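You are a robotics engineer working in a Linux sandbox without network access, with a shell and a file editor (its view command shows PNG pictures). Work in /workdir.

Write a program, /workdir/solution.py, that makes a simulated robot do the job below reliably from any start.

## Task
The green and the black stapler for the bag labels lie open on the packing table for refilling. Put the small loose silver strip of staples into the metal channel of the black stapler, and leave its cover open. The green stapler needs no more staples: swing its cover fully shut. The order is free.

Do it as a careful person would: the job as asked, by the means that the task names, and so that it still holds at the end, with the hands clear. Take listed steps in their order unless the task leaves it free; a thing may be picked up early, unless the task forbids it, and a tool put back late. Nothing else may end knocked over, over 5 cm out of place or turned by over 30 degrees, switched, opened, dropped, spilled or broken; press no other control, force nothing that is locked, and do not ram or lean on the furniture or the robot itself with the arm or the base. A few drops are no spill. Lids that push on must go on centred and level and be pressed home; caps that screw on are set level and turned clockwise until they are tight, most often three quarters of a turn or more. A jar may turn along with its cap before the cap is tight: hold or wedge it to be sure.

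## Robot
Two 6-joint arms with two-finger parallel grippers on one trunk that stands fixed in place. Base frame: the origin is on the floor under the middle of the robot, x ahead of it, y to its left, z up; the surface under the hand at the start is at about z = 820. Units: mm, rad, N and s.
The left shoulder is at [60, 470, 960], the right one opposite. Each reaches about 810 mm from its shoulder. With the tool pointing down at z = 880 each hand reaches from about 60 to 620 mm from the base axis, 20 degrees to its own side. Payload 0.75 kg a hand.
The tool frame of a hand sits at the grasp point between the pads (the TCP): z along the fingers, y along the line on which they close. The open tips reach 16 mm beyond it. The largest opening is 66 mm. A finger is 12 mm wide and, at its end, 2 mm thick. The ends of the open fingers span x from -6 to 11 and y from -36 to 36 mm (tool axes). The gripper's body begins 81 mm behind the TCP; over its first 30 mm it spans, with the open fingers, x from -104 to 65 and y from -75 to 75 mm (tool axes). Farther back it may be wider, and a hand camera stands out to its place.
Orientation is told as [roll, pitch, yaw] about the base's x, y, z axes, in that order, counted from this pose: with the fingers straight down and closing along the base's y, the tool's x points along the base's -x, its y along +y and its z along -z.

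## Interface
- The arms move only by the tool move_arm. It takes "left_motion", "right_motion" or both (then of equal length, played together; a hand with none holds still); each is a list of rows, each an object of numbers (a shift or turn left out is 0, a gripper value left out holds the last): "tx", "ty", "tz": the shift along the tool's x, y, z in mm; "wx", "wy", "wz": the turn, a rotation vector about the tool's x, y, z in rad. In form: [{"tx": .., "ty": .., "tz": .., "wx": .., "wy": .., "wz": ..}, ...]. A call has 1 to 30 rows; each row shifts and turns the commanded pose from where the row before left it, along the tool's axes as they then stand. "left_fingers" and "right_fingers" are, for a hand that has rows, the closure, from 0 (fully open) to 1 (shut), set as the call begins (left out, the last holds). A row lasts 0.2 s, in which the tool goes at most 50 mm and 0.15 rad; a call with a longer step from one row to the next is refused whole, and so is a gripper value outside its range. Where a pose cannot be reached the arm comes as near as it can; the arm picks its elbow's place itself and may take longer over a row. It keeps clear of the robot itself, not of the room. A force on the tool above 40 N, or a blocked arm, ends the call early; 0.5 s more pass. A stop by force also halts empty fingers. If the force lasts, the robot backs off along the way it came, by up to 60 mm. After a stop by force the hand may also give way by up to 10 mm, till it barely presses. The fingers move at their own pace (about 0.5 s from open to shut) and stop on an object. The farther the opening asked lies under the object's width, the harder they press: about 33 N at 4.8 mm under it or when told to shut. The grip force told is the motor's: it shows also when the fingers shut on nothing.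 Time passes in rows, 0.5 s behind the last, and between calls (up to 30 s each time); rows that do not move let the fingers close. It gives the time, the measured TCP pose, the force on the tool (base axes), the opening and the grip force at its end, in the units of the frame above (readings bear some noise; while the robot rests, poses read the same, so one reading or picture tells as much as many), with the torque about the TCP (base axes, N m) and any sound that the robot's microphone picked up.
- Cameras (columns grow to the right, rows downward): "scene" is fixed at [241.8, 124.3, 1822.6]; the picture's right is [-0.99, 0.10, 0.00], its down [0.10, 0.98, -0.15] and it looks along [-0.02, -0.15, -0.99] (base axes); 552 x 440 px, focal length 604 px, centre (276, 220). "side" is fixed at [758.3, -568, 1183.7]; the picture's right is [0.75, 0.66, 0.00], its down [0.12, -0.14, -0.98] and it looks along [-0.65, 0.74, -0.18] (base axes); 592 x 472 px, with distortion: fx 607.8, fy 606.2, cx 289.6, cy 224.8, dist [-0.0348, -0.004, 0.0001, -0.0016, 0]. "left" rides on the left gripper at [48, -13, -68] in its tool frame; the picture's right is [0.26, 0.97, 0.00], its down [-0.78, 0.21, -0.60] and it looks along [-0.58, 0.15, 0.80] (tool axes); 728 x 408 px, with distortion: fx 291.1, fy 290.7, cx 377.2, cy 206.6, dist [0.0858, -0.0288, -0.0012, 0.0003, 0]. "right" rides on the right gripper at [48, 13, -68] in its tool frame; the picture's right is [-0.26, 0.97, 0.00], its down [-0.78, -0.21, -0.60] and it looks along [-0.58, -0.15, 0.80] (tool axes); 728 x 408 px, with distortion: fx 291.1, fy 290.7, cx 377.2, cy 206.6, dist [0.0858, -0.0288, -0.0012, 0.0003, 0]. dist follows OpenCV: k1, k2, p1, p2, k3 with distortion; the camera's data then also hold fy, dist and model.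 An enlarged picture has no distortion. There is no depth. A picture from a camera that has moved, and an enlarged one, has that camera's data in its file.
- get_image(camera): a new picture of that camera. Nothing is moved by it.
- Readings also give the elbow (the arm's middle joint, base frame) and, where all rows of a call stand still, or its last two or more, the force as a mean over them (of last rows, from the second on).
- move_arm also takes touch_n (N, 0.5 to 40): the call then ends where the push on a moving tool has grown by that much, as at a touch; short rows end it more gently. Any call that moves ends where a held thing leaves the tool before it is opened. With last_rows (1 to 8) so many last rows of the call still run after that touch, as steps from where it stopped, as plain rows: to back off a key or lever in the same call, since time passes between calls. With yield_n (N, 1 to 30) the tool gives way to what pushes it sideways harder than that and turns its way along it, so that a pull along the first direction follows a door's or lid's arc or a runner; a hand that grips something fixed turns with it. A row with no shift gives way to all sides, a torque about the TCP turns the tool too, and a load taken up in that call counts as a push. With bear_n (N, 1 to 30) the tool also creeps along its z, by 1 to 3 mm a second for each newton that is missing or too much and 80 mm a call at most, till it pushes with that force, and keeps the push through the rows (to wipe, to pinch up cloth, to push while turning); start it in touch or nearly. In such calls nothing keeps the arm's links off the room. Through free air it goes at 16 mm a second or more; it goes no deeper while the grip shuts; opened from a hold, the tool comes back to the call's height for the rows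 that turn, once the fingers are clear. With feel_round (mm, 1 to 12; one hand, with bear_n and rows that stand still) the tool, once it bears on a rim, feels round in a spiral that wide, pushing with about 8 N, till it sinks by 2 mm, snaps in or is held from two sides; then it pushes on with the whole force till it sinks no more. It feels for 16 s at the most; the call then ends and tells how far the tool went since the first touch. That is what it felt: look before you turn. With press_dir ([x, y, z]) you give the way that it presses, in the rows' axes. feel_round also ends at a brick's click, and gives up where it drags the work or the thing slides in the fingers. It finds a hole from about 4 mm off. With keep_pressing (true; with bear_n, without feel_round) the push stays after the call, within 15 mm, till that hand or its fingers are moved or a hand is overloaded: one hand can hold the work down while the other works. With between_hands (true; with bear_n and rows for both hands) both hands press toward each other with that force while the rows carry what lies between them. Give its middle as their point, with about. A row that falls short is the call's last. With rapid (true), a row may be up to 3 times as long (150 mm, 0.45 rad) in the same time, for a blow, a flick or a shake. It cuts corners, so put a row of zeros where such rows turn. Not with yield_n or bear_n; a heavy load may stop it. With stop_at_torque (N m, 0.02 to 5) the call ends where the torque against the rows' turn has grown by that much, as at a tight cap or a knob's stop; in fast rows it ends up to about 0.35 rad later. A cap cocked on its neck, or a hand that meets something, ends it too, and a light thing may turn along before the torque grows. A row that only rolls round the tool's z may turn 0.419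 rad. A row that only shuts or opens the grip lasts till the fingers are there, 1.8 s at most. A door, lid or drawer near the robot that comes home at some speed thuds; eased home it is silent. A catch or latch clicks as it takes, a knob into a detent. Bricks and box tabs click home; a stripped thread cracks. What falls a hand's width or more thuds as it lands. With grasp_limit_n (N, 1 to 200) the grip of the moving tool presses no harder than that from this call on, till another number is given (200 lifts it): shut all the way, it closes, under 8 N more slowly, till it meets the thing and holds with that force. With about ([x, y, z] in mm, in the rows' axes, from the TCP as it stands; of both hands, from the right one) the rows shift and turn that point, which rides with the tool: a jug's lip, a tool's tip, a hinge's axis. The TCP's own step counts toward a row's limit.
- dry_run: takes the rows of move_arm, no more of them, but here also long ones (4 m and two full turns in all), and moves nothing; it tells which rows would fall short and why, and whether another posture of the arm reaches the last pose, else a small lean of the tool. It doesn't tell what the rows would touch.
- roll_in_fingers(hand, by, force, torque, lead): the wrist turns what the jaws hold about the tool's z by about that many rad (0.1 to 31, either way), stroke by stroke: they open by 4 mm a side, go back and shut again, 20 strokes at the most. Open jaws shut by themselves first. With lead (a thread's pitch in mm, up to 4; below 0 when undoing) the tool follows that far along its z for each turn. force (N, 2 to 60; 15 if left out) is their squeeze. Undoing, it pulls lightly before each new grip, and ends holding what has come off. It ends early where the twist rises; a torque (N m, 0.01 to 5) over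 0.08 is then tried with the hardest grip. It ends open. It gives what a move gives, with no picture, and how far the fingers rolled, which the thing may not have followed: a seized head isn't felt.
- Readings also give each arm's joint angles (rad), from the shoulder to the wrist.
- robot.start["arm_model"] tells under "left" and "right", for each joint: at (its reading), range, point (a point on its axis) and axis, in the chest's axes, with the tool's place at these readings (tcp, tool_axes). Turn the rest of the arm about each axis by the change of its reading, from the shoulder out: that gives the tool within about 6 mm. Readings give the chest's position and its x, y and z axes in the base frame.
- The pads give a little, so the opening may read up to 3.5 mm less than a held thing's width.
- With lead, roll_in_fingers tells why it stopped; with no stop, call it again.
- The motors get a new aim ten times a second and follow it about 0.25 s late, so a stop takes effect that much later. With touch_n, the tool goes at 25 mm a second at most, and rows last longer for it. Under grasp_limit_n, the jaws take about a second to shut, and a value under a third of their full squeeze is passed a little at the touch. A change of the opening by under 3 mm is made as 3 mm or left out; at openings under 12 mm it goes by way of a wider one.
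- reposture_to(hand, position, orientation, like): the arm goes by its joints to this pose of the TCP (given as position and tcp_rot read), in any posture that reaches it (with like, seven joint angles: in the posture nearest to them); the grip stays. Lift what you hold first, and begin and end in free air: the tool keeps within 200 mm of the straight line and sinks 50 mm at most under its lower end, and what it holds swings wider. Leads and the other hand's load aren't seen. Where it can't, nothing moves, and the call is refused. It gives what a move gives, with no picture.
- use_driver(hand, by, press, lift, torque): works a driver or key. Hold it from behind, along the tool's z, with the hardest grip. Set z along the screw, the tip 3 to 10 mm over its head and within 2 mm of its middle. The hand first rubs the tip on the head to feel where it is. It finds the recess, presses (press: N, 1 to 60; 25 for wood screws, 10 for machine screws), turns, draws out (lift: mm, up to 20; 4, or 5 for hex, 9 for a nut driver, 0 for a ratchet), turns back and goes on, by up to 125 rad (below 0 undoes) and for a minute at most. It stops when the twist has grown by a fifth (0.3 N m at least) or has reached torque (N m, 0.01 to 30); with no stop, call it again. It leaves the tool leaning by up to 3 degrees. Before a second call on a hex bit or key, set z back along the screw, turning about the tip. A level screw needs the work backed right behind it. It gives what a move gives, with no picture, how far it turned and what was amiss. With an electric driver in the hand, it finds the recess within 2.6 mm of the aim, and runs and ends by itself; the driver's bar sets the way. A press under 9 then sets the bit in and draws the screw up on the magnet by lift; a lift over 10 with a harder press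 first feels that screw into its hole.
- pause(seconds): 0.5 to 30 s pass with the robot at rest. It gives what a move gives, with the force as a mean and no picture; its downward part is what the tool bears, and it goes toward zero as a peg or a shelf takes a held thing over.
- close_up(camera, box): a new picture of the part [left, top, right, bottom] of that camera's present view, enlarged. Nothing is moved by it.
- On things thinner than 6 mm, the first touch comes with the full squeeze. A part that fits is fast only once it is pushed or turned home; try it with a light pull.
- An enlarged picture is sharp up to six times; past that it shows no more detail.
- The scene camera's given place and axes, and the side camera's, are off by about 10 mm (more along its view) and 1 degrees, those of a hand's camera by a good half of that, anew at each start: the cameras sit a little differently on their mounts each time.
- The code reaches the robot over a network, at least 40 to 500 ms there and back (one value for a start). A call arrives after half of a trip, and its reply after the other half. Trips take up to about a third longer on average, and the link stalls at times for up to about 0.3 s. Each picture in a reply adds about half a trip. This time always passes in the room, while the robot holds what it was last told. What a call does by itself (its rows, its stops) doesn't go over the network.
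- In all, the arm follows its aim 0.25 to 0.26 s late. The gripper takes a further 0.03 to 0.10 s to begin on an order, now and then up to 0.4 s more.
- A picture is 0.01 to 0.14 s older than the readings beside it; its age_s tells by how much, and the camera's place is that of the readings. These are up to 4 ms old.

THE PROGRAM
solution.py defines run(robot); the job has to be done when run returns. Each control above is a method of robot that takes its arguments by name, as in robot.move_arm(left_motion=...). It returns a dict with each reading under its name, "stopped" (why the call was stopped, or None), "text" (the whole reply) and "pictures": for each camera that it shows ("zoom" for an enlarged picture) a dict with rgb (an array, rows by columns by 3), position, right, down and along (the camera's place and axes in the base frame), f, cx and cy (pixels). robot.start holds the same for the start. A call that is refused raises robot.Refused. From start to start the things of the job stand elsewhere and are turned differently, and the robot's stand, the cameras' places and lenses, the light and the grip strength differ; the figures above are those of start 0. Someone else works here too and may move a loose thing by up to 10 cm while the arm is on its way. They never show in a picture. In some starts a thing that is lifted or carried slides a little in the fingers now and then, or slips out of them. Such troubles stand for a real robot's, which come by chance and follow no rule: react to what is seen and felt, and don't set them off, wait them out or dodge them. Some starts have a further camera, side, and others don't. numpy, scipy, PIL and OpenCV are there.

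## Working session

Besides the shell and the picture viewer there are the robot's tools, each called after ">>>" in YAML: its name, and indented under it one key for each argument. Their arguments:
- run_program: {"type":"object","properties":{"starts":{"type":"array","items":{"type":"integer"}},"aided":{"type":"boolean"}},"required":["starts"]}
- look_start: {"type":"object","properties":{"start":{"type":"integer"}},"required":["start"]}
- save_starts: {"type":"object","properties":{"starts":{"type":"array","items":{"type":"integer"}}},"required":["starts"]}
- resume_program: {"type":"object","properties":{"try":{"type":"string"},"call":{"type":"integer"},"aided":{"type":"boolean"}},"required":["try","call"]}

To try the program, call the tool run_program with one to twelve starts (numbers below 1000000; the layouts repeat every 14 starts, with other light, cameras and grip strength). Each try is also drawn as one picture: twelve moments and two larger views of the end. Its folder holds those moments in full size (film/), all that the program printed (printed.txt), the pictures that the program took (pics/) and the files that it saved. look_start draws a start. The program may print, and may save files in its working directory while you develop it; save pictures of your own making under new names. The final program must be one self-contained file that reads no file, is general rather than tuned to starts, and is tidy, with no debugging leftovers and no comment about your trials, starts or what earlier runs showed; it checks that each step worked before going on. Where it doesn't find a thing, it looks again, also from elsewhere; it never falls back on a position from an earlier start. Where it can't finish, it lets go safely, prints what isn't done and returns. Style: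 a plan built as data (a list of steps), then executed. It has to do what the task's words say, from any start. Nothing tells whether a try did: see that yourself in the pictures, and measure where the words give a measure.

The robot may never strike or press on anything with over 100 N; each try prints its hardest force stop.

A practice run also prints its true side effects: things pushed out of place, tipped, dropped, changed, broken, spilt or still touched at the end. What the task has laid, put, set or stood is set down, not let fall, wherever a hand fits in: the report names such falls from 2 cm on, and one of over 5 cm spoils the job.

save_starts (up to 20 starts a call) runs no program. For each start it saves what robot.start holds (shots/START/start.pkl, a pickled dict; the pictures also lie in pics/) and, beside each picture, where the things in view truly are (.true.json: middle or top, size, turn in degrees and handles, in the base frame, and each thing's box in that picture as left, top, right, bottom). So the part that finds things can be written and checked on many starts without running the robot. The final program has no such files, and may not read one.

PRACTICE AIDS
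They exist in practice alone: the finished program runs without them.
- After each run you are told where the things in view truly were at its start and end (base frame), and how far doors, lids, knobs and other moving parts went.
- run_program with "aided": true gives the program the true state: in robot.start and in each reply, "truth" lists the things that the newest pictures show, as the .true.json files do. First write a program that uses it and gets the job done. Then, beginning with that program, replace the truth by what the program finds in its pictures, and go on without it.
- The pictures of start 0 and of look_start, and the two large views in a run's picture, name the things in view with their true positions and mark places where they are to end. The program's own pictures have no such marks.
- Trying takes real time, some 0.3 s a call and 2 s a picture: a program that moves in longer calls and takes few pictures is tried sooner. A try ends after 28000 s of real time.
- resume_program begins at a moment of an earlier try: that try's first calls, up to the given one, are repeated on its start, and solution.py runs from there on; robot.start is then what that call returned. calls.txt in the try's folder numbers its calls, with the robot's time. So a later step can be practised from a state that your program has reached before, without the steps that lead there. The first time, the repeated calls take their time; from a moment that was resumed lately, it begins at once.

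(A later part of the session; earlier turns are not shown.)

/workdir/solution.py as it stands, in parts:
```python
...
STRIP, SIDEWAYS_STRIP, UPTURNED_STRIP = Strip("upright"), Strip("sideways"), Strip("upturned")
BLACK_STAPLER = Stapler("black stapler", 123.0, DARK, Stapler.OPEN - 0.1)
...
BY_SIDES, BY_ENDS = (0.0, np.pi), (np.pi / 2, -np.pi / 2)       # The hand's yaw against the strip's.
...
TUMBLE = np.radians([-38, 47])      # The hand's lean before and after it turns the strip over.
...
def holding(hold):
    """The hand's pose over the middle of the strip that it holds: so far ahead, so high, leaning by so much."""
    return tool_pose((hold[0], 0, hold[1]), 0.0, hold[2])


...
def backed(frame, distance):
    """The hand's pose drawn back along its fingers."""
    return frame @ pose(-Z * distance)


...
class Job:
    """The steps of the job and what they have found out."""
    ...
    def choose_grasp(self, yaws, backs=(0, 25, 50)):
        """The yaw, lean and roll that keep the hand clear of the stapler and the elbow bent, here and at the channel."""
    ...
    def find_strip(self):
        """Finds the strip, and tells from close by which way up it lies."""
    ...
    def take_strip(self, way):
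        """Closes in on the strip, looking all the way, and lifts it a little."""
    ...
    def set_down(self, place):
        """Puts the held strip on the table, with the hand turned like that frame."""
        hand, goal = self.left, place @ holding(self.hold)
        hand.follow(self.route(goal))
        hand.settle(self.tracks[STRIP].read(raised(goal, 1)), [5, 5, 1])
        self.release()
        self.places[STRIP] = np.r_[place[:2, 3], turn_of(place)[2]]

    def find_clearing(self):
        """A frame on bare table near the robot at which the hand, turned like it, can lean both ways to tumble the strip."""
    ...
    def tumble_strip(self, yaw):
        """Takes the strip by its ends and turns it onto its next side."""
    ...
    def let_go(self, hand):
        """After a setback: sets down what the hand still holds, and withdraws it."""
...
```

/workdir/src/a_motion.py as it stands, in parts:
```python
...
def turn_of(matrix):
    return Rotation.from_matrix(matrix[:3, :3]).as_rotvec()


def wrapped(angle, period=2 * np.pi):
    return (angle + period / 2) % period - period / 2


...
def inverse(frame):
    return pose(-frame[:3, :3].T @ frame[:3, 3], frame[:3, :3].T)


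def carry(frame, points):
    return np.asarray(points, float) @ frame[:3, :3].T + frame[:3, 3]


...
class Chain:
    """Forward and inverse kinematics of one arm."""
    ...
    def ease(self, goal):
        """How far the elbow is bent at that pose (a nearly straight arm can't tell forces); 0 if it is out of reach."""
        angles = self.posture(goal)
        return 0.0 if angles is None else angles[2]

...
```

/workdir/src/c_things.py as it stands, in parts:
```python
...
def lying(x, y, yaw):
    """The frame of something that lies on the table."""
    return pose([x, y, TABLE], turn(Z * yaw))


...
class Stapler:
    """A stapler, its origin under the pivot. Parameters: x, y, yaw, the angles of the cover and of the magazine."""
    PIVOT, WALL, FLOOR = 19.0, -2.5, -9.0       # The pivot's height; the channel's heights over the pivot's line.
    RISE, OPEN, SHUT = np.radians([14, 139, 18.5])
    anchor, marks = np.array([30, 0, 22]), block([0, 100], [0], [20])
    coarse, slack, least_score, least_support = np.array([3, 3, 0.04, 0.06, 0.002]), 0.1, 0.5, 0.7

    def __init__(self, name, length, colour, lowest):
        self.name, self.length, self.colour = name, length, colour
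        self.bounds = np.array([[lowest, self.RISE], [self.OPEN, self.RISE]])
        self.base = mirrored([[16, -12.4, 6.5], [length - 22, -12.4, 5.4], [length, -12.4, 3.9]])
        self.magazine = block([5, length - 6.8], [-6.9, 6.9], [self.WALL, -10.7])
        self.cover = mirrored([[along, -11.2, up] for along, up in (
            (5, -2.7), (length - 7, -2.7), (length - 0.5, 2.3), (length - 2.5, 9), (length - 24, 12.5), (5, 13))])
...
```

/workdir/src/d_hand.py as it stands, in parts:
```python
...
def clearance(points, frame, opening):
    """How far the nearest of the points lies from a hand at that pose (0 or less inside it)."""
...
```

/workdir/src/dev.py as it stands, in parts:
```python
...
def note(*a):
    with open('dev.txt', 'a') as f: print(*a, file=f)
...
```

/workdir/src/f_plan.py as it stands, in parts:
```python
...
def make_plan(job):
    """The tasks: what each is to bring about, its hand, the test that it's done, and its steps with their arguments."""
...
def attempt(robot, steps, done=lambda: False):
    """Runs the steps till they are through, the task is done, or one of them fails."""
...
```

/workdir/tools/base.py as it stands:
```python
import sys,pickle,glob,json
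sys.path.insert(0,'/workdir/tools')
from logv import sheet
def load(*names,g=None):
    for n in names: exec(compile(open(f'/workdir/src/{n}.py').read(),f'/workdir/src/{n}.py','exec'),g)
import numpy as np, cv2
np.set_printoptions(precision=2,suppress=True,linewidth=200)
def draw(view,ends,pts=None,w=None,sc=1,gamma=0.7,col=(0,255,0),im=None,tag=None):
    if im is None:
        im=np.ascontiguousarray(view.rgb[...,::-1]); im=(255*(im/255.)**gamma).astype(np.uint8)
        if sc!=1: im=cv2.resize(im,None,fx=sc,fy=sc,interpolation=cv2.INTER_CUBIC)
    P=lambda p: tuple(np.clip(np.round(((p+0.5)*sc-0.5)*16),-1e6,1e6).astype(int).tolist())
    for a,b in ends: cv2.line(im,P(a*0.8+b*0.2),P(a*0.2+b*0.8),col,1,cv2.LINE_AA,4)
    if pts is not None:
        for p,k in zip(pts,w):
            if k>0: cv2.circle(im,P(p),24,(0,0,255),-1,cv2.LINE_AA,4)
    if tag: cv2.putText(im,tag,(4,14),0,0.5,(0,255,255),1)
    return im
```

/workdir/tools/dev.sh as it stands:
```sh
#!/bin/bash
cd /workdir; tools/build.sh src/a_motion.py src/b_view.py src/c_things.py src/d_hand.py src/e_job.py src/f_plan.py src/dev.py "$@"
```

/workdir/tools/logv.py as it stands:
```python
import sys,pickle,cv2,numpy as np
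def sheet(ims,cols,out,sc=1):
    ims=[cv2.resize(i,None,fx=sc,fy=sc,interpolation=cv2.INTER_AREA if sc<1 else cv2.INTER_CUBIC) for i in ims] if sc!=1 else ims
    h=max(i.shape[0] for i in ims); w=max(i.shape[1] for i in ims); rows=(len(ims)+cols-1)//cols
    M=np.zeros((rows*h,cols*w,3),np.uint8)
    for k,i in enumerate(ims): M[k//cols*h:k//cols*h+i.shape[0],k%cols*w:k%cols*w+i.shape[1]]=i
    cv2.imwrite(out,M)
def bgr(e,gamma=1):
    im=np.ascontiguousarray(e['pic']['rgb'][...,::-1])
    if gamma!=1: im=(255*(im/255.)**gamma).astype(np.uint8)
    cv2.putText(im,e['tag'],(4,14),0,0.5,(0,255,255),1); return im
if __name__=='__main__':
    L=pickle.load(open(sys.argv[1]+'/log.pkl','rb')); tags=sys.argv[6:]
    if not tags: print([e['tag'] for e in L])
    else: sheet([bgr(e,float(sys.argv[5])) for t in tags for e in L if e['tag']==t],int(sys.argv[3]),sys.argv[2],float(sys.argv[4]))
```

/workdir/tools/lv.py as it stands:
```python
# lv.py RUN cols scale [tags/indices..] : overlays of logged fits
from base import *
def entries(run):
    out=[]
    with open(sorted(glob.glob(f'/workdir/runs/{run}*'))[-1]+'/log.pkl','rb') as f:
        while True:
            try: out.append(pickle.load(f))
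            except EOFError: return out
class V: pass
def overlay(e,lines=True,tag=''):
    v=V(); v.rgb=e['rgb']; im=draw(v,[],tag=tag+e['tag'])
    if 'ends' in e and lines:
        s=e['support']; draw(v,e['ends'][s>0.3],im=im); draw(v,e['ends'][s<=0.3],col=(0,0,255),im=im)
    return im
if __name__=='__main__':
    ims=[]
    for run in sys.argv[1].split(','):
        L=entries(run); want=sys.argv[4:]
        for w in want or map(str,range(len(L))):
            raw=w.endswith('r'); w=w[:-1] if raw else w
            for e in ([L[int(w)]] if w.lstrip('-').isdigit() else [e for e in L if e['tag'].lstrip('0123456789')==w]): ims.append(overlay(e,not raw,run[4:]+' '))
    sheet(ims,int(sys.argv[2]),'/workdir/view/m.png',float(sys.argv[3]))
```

```bash
cd /workdir/tools && python3 lv.py 020_start6 2 0.9 2 3 7 3r && grep -h "g ok\|g FAIL" ../runs/01[5-9]*/dev.txt | awk '{print $3}' | sort | uniq -c | head -40
```

```text
      1 0.68
      1 0.70
      1 0.71
      1 0.72
      1 0.73
      2 0.75
      1 0.77
      3 0.78
      4 0.79
      4 0.80
      3 0.82
      4 0.83
      3 0.85
      2 0.86
      1 0.88
      1 0.89
      1 0.90
      1 0.92
      1 0.93
      1 0.95
      1 0.96
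```

View /workdir/view/m.png

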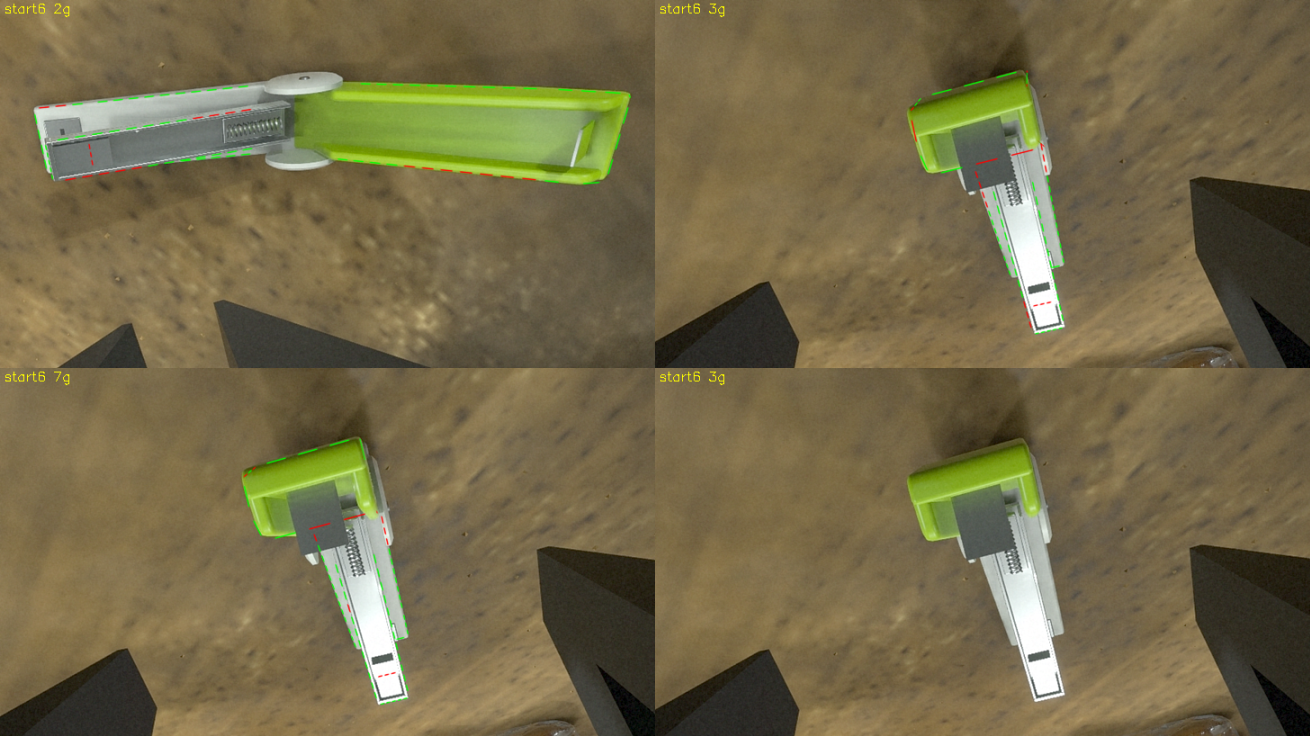

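```bash
cd /workdir && sed -i 's/0.06, 0.002\]), 0.1, 0.5, 0.7/0.06, 0.002]), 0.1, 0.5, 0.6/' src/c_things.py && grep -n "least_support" src/c_things.py && cat > src/t_tumble.py <<'EOF'

def upset(job):
    """Practice only: lays the strip on its side, to try the righting."""
    job.clearing = job.find_clearing()
    note('clearing', job.clearing[:3, 3], np.degrees(turn_of(job.clearing)))
    for _ in range(4):
        track = job.tracks[STRIP]
        offset = inverse(track.frame) @ job.clearing
        yaw = min(BY_ENDS, key=lambda angle: abs(wrapped(angle - turn_of(offset)[2])))
        try:
            if np.linalg.norm(offset[:3, 3]) < 30 and abs(wrapped(yaw - turn_of(offset)[2])) < 0.3:
                job.tumble_strip(yaw)
                return
            way = job.choose_grasp(BY_SIDES) or job.choose_grasp(BY_ENDS)
            job.take_strip(way)
            job.set_down(job.clearing if way[0] in BY_ENDS else lying(*job.clearing[:2, 3], 0.0))
        except Setback as e:
            note('SETBACK upset', e); job.let_go(job.left)
        job.find_strip()

def run(robot):
    job = Job(robot)
    attempt(robot, [(job.survey, job.left, BLACK_STAPLER), (job.inspect_channel,), (job.find_strip,), (upset, job)])
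    task = make_plan(job)[1]
    for _ in range(3):
        if not attempt(robot, task.steps, task.done):
            attempt(robot, [(job.let_go, task.hand)])
        if task.done():
            break
    attempt(robot, [(job.park, task.hand)])
    print(task.done())
EOF
tools/dev.sh src/t_tumble.py
```

```text
48:    coarse, least_score, least_support = np.array([1.5, 1.5, 0.08]), 0.55, 0.7
86:    coarse, slack, least_score, least_support = np.array([3, 3, 0.04, 0.06, 0.002]), 0.1, 0.5, 0.6
```

>>> run_program:
  starts: [0]

```text
start 0: the program ran to its end; ended at 239 s after 131 calls; force stops 0; side effects: none; picture: runs/021_start0/film.png
truly, at the start (base frame, mm): staple strip middle [419.0, 202.0, 822.0], turned 165.0 degrees; black stapler staple channel top [382.0, 28.0, 848.0], turned -45.0 degrees; green stapler cover middle [300.0, -120.0, 865.0], turned to 125.0 degrees (shut 4.0, open 125.0); black stapler cover middle [295.0, 115.0, 872.0], turned to 125.0 degrees (shut 4.0, open 125.0); black stapler magazine middle [372.0, 38.0, 845.0], turned to 14.0 degrees (shut 14.0, open 0.0); black stapler middle [369.0, 41.0, 835.0], turned -45.0 degrees; green stapler magazine middle [365.0, -185.0, 843.0], turned to 14.0 degrees (shut 14.0, open 0.0); green stapler middle [362.0, -182.0, 835.0], turned -45.0 degrees; paper label middle [482.0, 48.0, 820.0], its own corners [[470.0, 16.0, 820.0], [500.0, 19.0, 820.0], [494.0, 80.0, 820.0], [464.0, 77.0, 820.0]], 100% lying open; sweet bun middle [514.0, 131.0, 839.0]; sweet bun middle [513.0, 188.0, 838.0]; sweet bun middle [571.0, 129.0, 839.0]; open film bag middle [571.0, 157.0, 835.0]; sweet bun middle [571.0, 187.0, 839.0]; paper label middle [493.0, 305.0, 821.0], its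 own corners [[492.0, 339.0, 821.0], [465.0, 325.0, 821.0], [494.0, 270.0, 820.0], [521.0, 285.0, 820.0]], 100% lying open; paper label middle [532.0, 262.0, 821.0], its own corners [[498.0, 258.0, 821.0], [514.0, 233.0, 820.0], [566.0, 266.0, 820.0], [550.0, 291.0, 821.0]], 100% lying open
truly, at the end (base frame, mm): staple strip middle [237.0, 186.0, 825.0], turned -177.0 degrees; black stapler staple channel top [436.0, -106.0, 848.0], turned -55.0 degrees; green stapler cover middle [300.0, -120.0, 865.0], turned to 125.0 degrees (shut 4.0, open 125.0); paper label middle [486.0, 368.0, 820.0], its own corners [[452.0, 365.0, 820.0], [467.0, 339.0, 820.0], [520.0, 370.0, 820.0], [505.0, 396.0, 820.0]], 100% lying open; sweet bun middle [560.0, 542.0, 839.0]; paper label middle [490.0, 350.0, 820.0], its own corners [[457.0, 341.0, 820.0], [476.0, 318.0, 820.0], [523.0, 358.0, 820.0], [504.0, 381.0, 821.0]], 100% lying open; paper label middle [482.0, 322.0, 820.0], its own corners [[475.0, 356.0, 821.0], [451.0, 337.0, 820.0], [489.0, 288.0, 820.0], [513.0, 307.0, 820.0]], 100% lying open; paper label middle [498.0, 326.0, 821.0], its own corners [[502.0, 292.0, 821.0], [527.0, 308.0, 821.0], [494.0, 360.0, 821.0], [469.0, 344.0, 821.0]], 100% lying open; paper label middle [518.0, 332.0, 820.0], its own corners [[518.0, 297.0, 820.0], [545.0, 311.0, 820.0], [518.0, 366.0, 821.0], [491.0, 353.0, 821.0]], 100% lying open; paper label middle [493.0, 305.0, 821.0], its own corners [[492.0, 339.0, 821.0], [465.0, 325.0, 821.0], [494.0, 270.0, 820.0], [521.0, 285.0, 820.0]], 100% lying open; foil wrapper middle [418.0, -514.0, 708.0], its own corners [[369.0, -487.0, 700.0], [379.0, -553.0, 700.0], [467.0, -535.0, 701.0], [459.0, -477.0, 700.0]], 90% lying open; paper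 label middle [508.0, 296.0, 821.0], its own corners [[475.0, 285.0, 821.0], [496.0, 264.0, 820.0], [541.0, 307.0, 820.0], [520.0, 328.0, 821.0]], 100% lying open; sweet bun middle [616.0, 547.0, 839.0]; open film bag middle [614.0, 577.0, 835.0]; green stapler magazine middle [365.0, -185.0, 843.0], turned to 14.0 degrees (shut 14.0, open 0.0); labelled bun bag middle [588.0, -322.0, 856.0], turned -120.0 degrees
truly, parts that move: green stapler cover turns from 4 (shut) to 125 (open) degrees: 125 at the start, 125 to 125 on the way, 125 at the end; black stapler cover turns from 4 (shut) to 125 (open) degrees: 125 at the start, 99.1 to 125 on the way, 118.7 at the end; black stapler magazine turns from 14 (shut) to 0 (open) degrees: 14 at the start, 14 to 14 on the way, 14 at the end; green stapler magazine turns from 14 (shut) to 0 (open) degrees: 14 at the start, 14 to 14 on the way, 14 at the end
inspect_channel: the black stapler isn't where it was
inspect_channel: the black stapler isn't where it was
right_strip: the strip of staples isn't where it was
False
```

```bash
cd /workdir && cat runs/021_start0/dev.txt | cut -c1-170
```

```text
> survey 0.0 0.0
> overview 0.0 0.0
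  spot s 0.99 [410. 216.] 
  spot b 1.00 [314. 100.] 
  spot g 1.00 [ 317. -134.] 
  calibrate True [3.4 1.3 1.4]
  spot b 1.00 [344.  84.] 
  0b ok 0.96 z1.0 tip=[ 10.4 -12.7 197.2] d=[ 3.1 12.4 -0.3] e=-0.3 [-1.   4.3 -1.5] p=[334.  78.] [-50.3 137.6  14. ]
  1b ok 0.99 z2.0 tip=[-20.  -17.5 187.2] d=[ 1.   9.6 -1.2] e=-1.3 [-1.6  4.8  0.4] p=[331.  77.] [-48.9 138.   13.9]
  2b ok 0.96 z2.0 tip=[ 59.  -12.4 206. ] d=[ 0.1 -5.2  0.8] e=-0.5 [-1.6  4.7  2.6] p=[331.  78.] [-46.  137.9  13.9]
> inspect_channel 23.0 8.8
  3b ok 0.93 z2.0 tip=[ 38.    2.4 121. ] d=[-4.7  3.6  2.9] e=2.4 [-0.9  5.3  3.6] p=[330.  78.] [-46.  137.8  14. ]
  end 0.02 at 63.2
  4b ok 0.98 z1.6 tip=[30.7  0.7 59.4] d=[-1.   0.3 -1.6] e=0.8 [-1.   4.8  4.6] p=[330.  78.] [-46.  137.7  14. ]
  end 0.02 at 52.6
  5b ok 0.98 z1.5 tip=[62.2 -0.5 47. ] d=[ 1.  -0.7 -1.3] e=-0.5 [-1.4  4.6  4.8] p=[330.  78.] [-45.6 137.6  14.1]
  end 0.03 at 44.6
> find_strip 35.4 8.8
  spot s 1.00 [418. 203.] 
  6s ok 1.00 z1.0 tip=[ 45.8   0.9 179.4] d=[ 1.1 -0.8 -1.4] e=-1.9 [-1.5  4.2  4.8] p=[419. 203.] [165.7]
  7s ok 1.00/0.92/0.71 z3.7 tip=[ 6.7 -3.7 57.4] d=[ 5.9 -2.9  0.6] e=-0.6 [-2.4  2.8  4.7] p=[422. 200.] [164.6]
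clearing [300. 240. 820.] [  0.   0. -90.]
  way [180.   0.   0.]
  8s ok 1.00 z3.2 tip=[ 1.4 -1.5 54.1] d=[0.3 0.2 0. ] e=-0.6 [-2.4  2.7  4.9] p=[423. 200.] [164.8]
  9s ok 1.00 z3.4 tip=[-1.8 -0.8 23.5] d=[-0.2 -0.   0.5] e=-0.0 [-2.3  2.8  5. ] p=[422. 200.] [164.8]
  10s ok 1.00 z3.6 tip=[-0.9 -0.5  9.3] d=[ 0.2 -0.2  0.5] e=0.4 [-2.4  2.9  5.2] p=[422. 200.] [164.8]
  11s ok 1.00 z3.9 tip=[ 0.3 -0.3  0.7] d=[ 0.3 -0.1  0.1] e=0.5 [-2.4  2.9  5.3] p=[422. 200.] [164.9]
   12held [-0.8  0.8 -0.1] 8.4
> set_down 63.0 8.8
   13last [-0.8  0.8 -0.1] 8.4
> find_strip 72.7 8.8
  spot s 1.00 [297. 240.] 
  14s ok 1.00 z1.0 tip=[ 34.9  -2.2 176.2] d=[ 0.   0.4 -2.2] e=-2.7 [-1.2  4.4  4.8] p=[297. 241.] [-178.8]
  15s ok 1.00/0.92/0.74 z3.6 tip=[-0.6 -8.5 57. ] d=[2.4 0.3 2.7] e=1.1 [-1.5  3.4  5. ] p=[299. 240.] [-179.9]
> tumble_strip 86.3 8.8
  way [ 90. -38.   0.]
  16s ok 1.00 z4.0 tip=[ 0.3 27.  47.1] d=[ 1.3 -7.9 -0.8] e=0.3 [-1.1  2.2  4.9] p=[299. 240.] [-179.9]
  17s ok 1.00 z4.4 tip=[-0.3 14.2 19.8] d=[0.7 0.2 0.4] e=0.7 [-1.   1.6  4.8] p=[299. 240.] [-180.2]
  18s ok 1.00 z5.1 tip=[-0.4  4.9  9.8] d=[0.1 0.4 0. ] e=0.8 [-0.9  1.5  4.7] p=[299. 240.] [-180.2]
  19s ok 1.00 z5.6 tip=[ 0.3 -1.2  4. ] d=[ 0.3 -0.2  0. ] e=0.8 [-0.8  1.4  4.5] p=[299. 240.] [-180.4]
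   20held [ -1.1   4.  -37.5] 24.3
   21last [ -1.1   4.  -37.5] 24.3
> survey 125.7 8.8
> inspect_channel 125.7 8.8
  22b FAIL 0.04 z2.0 tip=[ 44.9   2.4 116. ] d=[0. 0. 0.] e=-0.5 [-1.4  4.6  4.8] p=[330.  78.] [-45.6 137.6  14.1]
SETBACK inspect_channel the black stapler isn't where it was
> let_go 131.4 8.8
> survey 134.2 8.8
  spot b 0.48 [197. 149.] 23x
> overview 142.1 8.8
  spot s 0.94 [300. 249.] 
  spot b 0.71 [370. -16.] 
  spot g 1.00 [ 317. -134.] 
  spot b 0.59 [389. -25.] 
  24b ok 0.99 z1.0 tip=[-27.1 -23.1 183. ] d=[-0.8 16.6 -2.4] e=-2.9 [-1.8  4.9  5. ] p=[376. -28.] [-57.2 112.5  13.9]
  25b ok 0.96 z1.7 tip=[-59.9 -23.8 161.5] d=[-0.7 10.5 -2.8] e=-4.5 [-2.4  4.9  5.4] p=[377. -29.] [-57.2 113.6  13.7]
    ! t=158.4 p=[ 367.7  -49.9 1026.5] F=30 op=14.4 elbow=0.91 lag=[ -4  -6 -16   3  -1 -10]  
  26b ok 0.99 z1.8 tip=[ 11.4 -18.2 202.5] d=[-2.2  0.5  0.9] e=-3.6 [-2.4  4.6  4.3] p=[377. -29.] [-57.4 113.4  13.6]
> inspect_channel 158.4 8.8
  27b ok 0.90 z2.4 tip=[ 39.6   2.4 118.4] d=[-3.9  2.8  2. ] e=-1.5 [-1.9  4.   5.1] p=[377. -29.] [-57.5 113.4  13.7]
  end 0.05 at 46.6
  28b FAIL 0.40 z1.7 tip=[31.5  1.8 59.8] d=[0. 0. 0.] e=-1.5 [-1.9  4.   5.1] p=[377. -29.] [-57.5 113.4  13.7]
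SETBACK inspect_channel the black stapler isn't where it was
> let_go 169.2 8.8
> survey 172.3 8.8
  spot b 0.80 [401. -51.] 
  29b ok 0.93 z1.0 tip=[-45.9 -26.1 184.7] d=[ 7.3  5.3 -3. ] e=-4.6 [-2.1  5.2  5.3] p=[392. -48.] [-53.5 130.8  13.9]
  30b ok 0.95 z1.7 tip=[-66.2 -22.5 161.7] d=[3.8 4.2 0.4] e=-2.6 [-2.3  5.8  5.4] p=[391. -50.] [-53.9 130.6  13.8]
    ! t=186.5 p=[ 385.8  -56.2 1030.9] F=30 op=13.8 elbow=0.96 lag=[ -4  -2 -26   1  11  -5]  
  31b ok 0.94 z1.8 tip=[  2.6  -8.1 207.2] d=[-0.6  0.1 -1. ] e=-3.6 [-2.2  5.7  4.5] p=[392. -50.] [-54.  131.1  13.8]
> inspect_channel 186.5 8.8
  32b ok 0.83 z2.5 tip=[ 33.1   2.9 118.4] d=[-7.4  2.1  2.2] e=-1.4 [-1.9  4.4  5.2] p=[392. -50.] [-54.  131.   13.9]
  end 0.02 at 46.8
  33b ok 0.98 z1.8 tip=[32.6  1.4 62.7] d=[0.1 0.7 1.5] e=0.1 [-1.1  5.4  5.8] p=[392. -50.] [-54.  130.7  14.1]
  end 0.03 at 52.4
  34b ok 0.96 z1.9 tip=[64.5  2.  55.6] d=[ 1.   2.3 -1.5] e=-1.4 [-1.3  5.7  5.2] p=[391. -51.] [-54.6 130.7  14.1]
  end 0.03 at 56.0
> find_strip 199.8 8.8
  spot s 0.87 [308. 234.] 
  35s FAIL 0.27 z1.0 tip=[-45.7  15.1 181.2] d=[0. 0. 0.] e=-1.4 [-1.3  5.7  5.2] p=[308. 234.] [0.8]
  spot w 0.99 [307. 235.] 
  36w ok 1.00 z1.0 tip=[ 45.  -15.7 181.4] d=[ 0.6 -1.2  0.2] e=-1.2 [-1.3  5.7  5.2] p=[308. 234.] [182.2]
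  37w ok 0.11/1.00/0.08 z3.8 tip=[22.3 -6.  56.3] d=[ 6.6 -7.4 -0.8] e=-2.1 [-1.8  4.2  5.3] p=[310. 233.] [179.9]
> tumble_strip 215.4 8.8
  way [ 90. -38.   0.]
  38w ok 1.00 z4.1 tip=[ 2.3 34.3 48.9] d=[ 2.1 -0.9  2.2] e=0.1 [-1.7  1.8  4.6] p=[311. 233.] [180.]
  39w FAIL 0.00 z5.0 tip=[-0.9 13.3 23.1] d=[0. 0. 0.] e=0.1 [-1.7  1.8  4.6] p=[311. 233.] [180.]
SETBACK tumble_strip the strip of staples isn't where it was
> let_go 230.3 8.8
```

View /workdir/runs/021_start0/film.png

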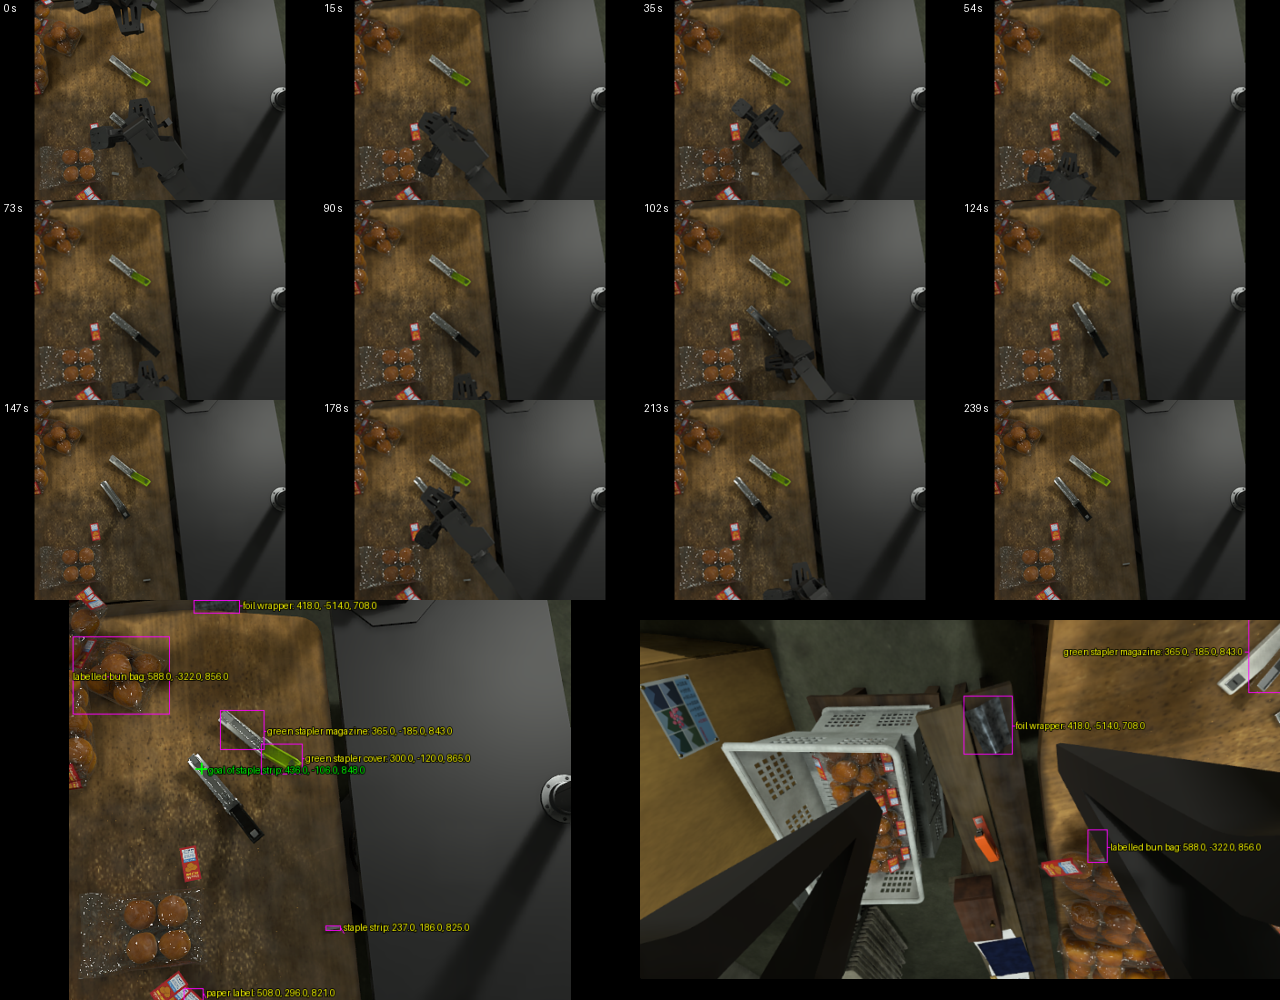

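```bash
cd /workdir && ls runs/021_start0/film runs/021_start0/pics | head -80; grep -n "" runs/021_start0/calls.txt | sed -n 48,85p | cut -c1-160; cd tools; python3 lv.py 021_start0 3 0.6 16 17 19 20 21 22 37 38 39
```

```text
runs/021_start0/film:
00_0s.png
01_15s.png
02_35s.png
03_54s.png
04_73s.png
05_90s.png
06_102s.png
07_124s.png
08_147s.png
09_178s.png
10_213s.png
11_239s.png

runs/021_start0/pics:
000_left.json
000_left.png
000_right.json
000_right.png
000_scene.json
000_scene.png
000_side.json
000_side.png
006_scene.json
006_scene.png
010_zoom.json
010_zoom.png
012_zoom.json
012_zoom.png
013_left.json
013_left.png
016_zoom.json
016_zoom.png
018_zoom.json
018_zoom.png
022_zoom.json
022_zoom.png
024_zoom.json
024_zoom.png
027_zoom.json
027_zoom.png
032_left.json
032_left.png
036_zoom.json
036_zoom.png
039_zoom.json
039_zoom.png
042_zoom.json
042_zoom.png
044_zoom.json
044_zoom.png
046_zoom.json
046_zoom.png
051_zoom.json
051_zoom.png
056_zoom.json
056_zoom.png
063_left.json
063_left.png
067_zoom.json
067_zoom.png
074_zoom.json
074_zoom.png
076_zoom.json
076_zoom.png
079_zoom.json
079_zoom.png
083_zoom.json
083_zoom.png
088_zoom.json
088_zoom.png
096_zoom.json
096_zoom.png
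101_zoom.json
101_zoom.png
106_left.json
106_left.png
108_scene.json
108_scene.png
110_left.json
48:48 75.5 s move_arm
49:49 78.6 s move_arm
50:50 80.2 s move_arm
51:51 80.5 s get_image
52:52 84.2 s move_arm
53:53 86.3 s move_arm
54:54 86.6 s close_up
55:55 88.0 s move_arm
56:56 90.5 s move_arm
57:57 96.0 s move_arm
58:58 98.0 s move_arm
59:59 98.4 s close_up
60:60 100.2 s move_arm
61:61 100.6 s close_up
62:62 102.5 s move_arm
63:63 102.8 s close_up
64:64 104.4 s move_arm
65:65 106.0 s move_arm
66:66 107.7 s move_arm
67:67 108.0 s close_up
68:68 109.3 s move_arm
69:69 110.6 s pause
70:70 112.1 s move_arm
71:71 112.4 s close_up
72:72 117.1 s move_arm
73:73 118.7 s move_arm
74:74 120.4 s move_arm
75:75 122.0 s move_arm
76:76 123.7 s move_arm
77:77 124.0 s close_up
78:78 125.7 s move_arm
79:79 127.0 s move_arm
80:80 131.4 s move_arm
81:81 131.8 s close_up
82:82 134.2 s move_arm
83:83 139.9 s move_arm
84:84 142.1 s move_arm
85:85 142.4 s get_image
```

View /workdir/view/m.png

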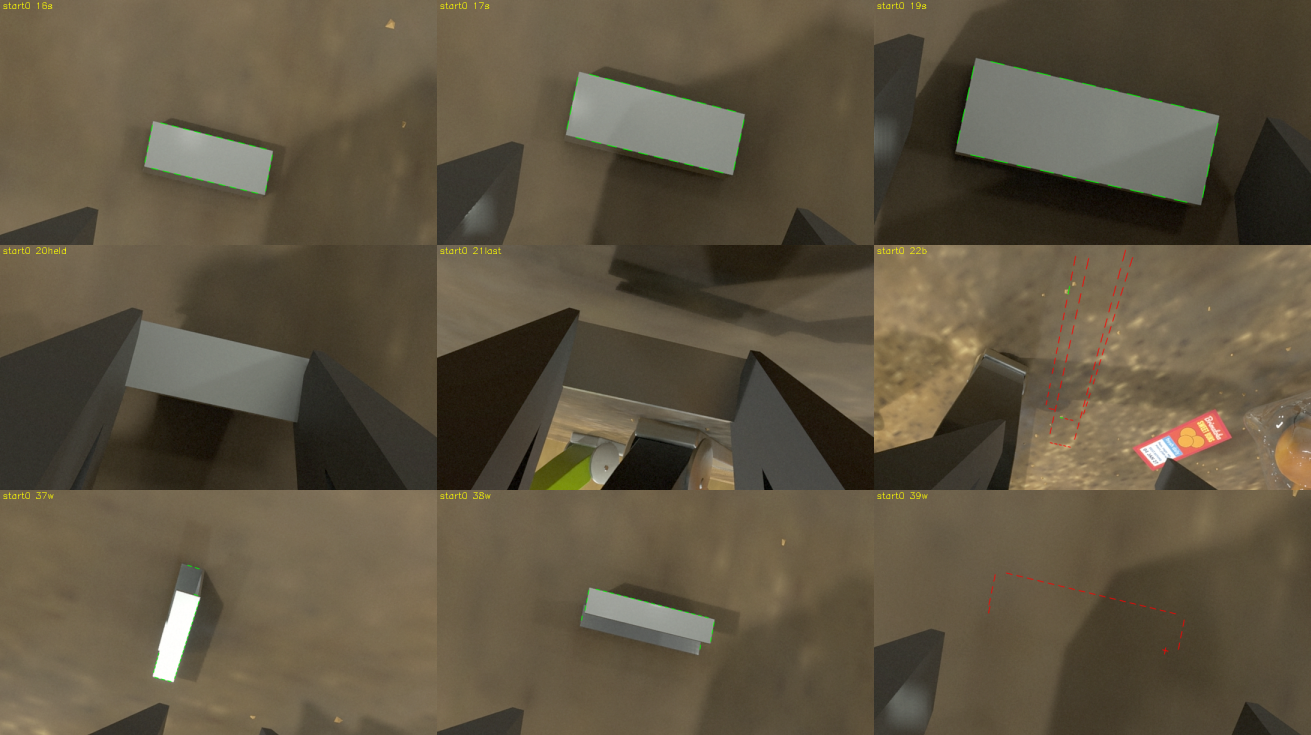

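```bash
cd /workdir && cat tools/base.py | head -40; python3 - <<'EOF'
from PIL import Image
ims=[Image.open(f'/workdir/runs/021_start0/film/{n}.png') for n in ('05_90s','06_102s','07_124s','09_178s')]
print([i.size for i in ims])
w,h=ims[0].size
m=Image.new('RGB',(2*w,2*h))
for k,i in enumerate(ims): m.paste(i,((k%2)*w,(k//2)*h))
m.save('/workdir/view/m.png')
EOF
```

```text
import sys,pickle,glob,json
sys.path.insert(0,'/workdir/tools')
from logv import sheet
def load(*names,g=None):
    for n in names: exec(compile(open(f'/workdir/src/{n}.py').read(),f'/workdir/src/{n}.py','exec'),g)
import numpy as np, cv2
np.set_printoptions(precision=2,suppress=True,linewidth=200)
def draw(view,ends,pts=None,w=None,sc=1,gamma=0.7,col=(0,255,0),im=None,tag=None):
    if im is None:
        im=np.ascontiguousarray(view.rgb[...,::-1]); im=(255*(im/255.)**gamma).astype(np.uint8)
        if sc!=1: im=cv2.resize(im,None,fx=sc,fy=sc,interpolation=cv2.INTER_CUBIC)
    P=lambda p: tuple(np.clip(np.round(((p+0.5)*sc-0.5)*16),-1e6,1e6).astype(int).tolist())
    for a,b in ends: cv2.line(im,P(a*0.8+b*0.2),P(a*0.2+b*0.8),col,1,cv2.LINE_AA,4)
    if pts is not None:
        for p,k in zip(pts,w):
            if k>0: cv2.circle(im,P(p),24,(0,0,255),-1,cv2.LINE_AA,4)
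    if tag: cv2.putText(im,tag,(4,14),0,0.5,(0,255,255),1)
    return im
[(640, 400), (640, 400), (640, 400), (640, 400)]
```

View /workdir/view/m.png

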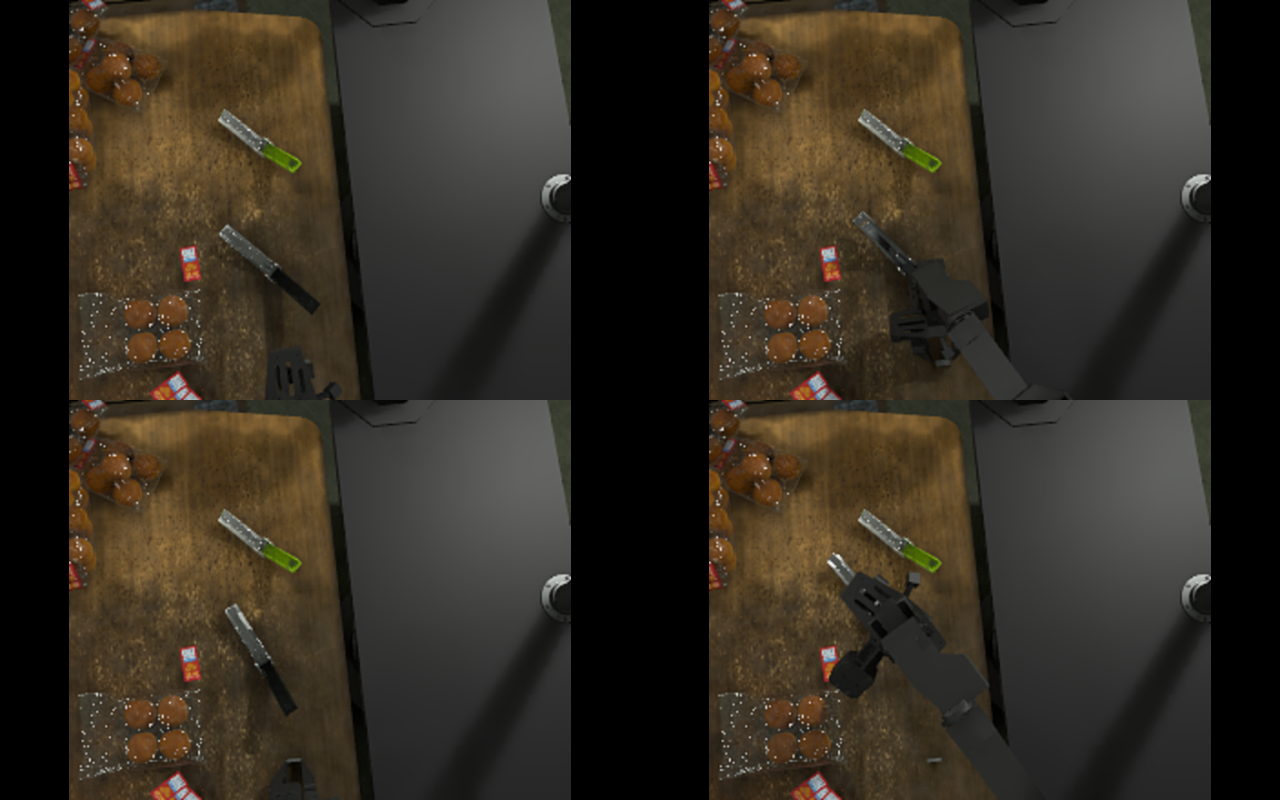

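```bash
cd /workdir/tools && cat > clr.py <<'EOF'
from base import *
load('a_motion','b_view','c_things','d_hand','e_job',g=globals())
st=pickle.load(open('/workdir/shots/0/start.pkl','rb'))
ch=Chain(st,'left')
for pv in ((330,80),(380,-20)):
  body=carry(lying(*pv,np.radians(-45)),BLACK_STAPLER.body([0,0,0,np.radians(137.6),np.radians(14)]))
  print('pivot',pv)
  for yaw in (-90,90,0,180):
    for x in (260,300,340,380):
        row=[]
        for y in range(200,481,40):
            place=lying(x,y,np.radians(yaw))
            fr=[place@holding((0,5,l)) for l in (*TUMBLE,0)]
            row.append('%4.0f/%.2f'%(min(clearance(body,backed(f,b),40) for f in fr for b in (0,55)),min(ch.ease(f) for f in fr)))
        print(yaw,x,*row)
  break
print(st['arm_model']['left']['point'], st['arm_model']['left']['range'])
EOF
python3 clr.py
```

```text
pivot (330, 80)
-90 260  -22/1.66  -16/1.82    0/1.98    0/2.11    0/2.24   24/2.35   64/2.45  104/2.45
-90 300  -20/1.56  -15/1.73    0/1.88    0/2.01    0/2.13   25/2.24   64/2.33  104/2.33
-90 340   -2/1.44    0/1.61    0/1.77    9/1.90   26/2.01   49/2.12   78/2.20  113/2.20
-90 380    0/1.30    3/1.48   23/1.63   43/1.77   60/1.88   79/1.98  105/2.06  134/2.06
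90 260  -24/1.55  -24/1.73    0/1.89    6/2.04   33/2.17   60/2.29   87/2.40  115/2.49
90 300  -21/1.45  -20/1.63    0/1.79    6/1.94   33/2.07   60/2.18   87/2.28  115/2.37
90 340   -6/1.33   -4/1.52    0/1.68   20/1.82   38/1.95   63/2.06   89/2.16  117/2.24
90 380    0/1.18   12/1.38   20/1.55   40/1.69   60/1.82   84/1.93  106/2.02  130/2.10
0 260   -3/1.76    4/1.87   44/1.96   84/2.04  124/2.10  164/0.00  204/0.00  244/0.00
0 300    0/1.60   11/1.71   45/1.81   85/1.88  124/1.94  164/1.98  204/0.00  244/0.00
0 340   -6/1.43    4/1.54   44/1.63   84/1.71  124/1.77  164/1.80  204/0.00  244/0.00
0 380   -4/1.22    4/1.34   44/1.44   84/1.52  124/1.58  164/1.62  204/0.00  244/1.64
180 260   -3/1.67    4/1.78   44/1.87   84/1.95  124/2.01  164/0.00  204/0.00  244/0.00
180 300    0/1.50    8/1.62   45/1.71   84/1.78  124/1.84  164/0.00  204/0.00  244/0.00
180 340   -6/1.31    4/1.43   44/1.52   84/1.60  124/1.66  164/0.00  204/0.00  244/0.00
180 380    0/1.07   12/1.21   46/1.31   85/1.39  125/1.45  165/0.00  204/0.00  244/0.00
[[60.0, 470.0, -48.0], [60.0, 470.0, 0.0], [60.0, 470.0, 0.0], [140.4, 327.5, 258.4], [233.2, 163.2, 324.6], [279.6, 81.0, 357.7], [278.8, 82.2, 253.0]] [[-3.05433, 3.05433], [-1.81514, 1.22173], [0.0, 0.0], [0.03491, 3.10669], [-3.05433, 3.05433], [-1.8326, 2.19911], [-3.05433, 3.05433]]
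```

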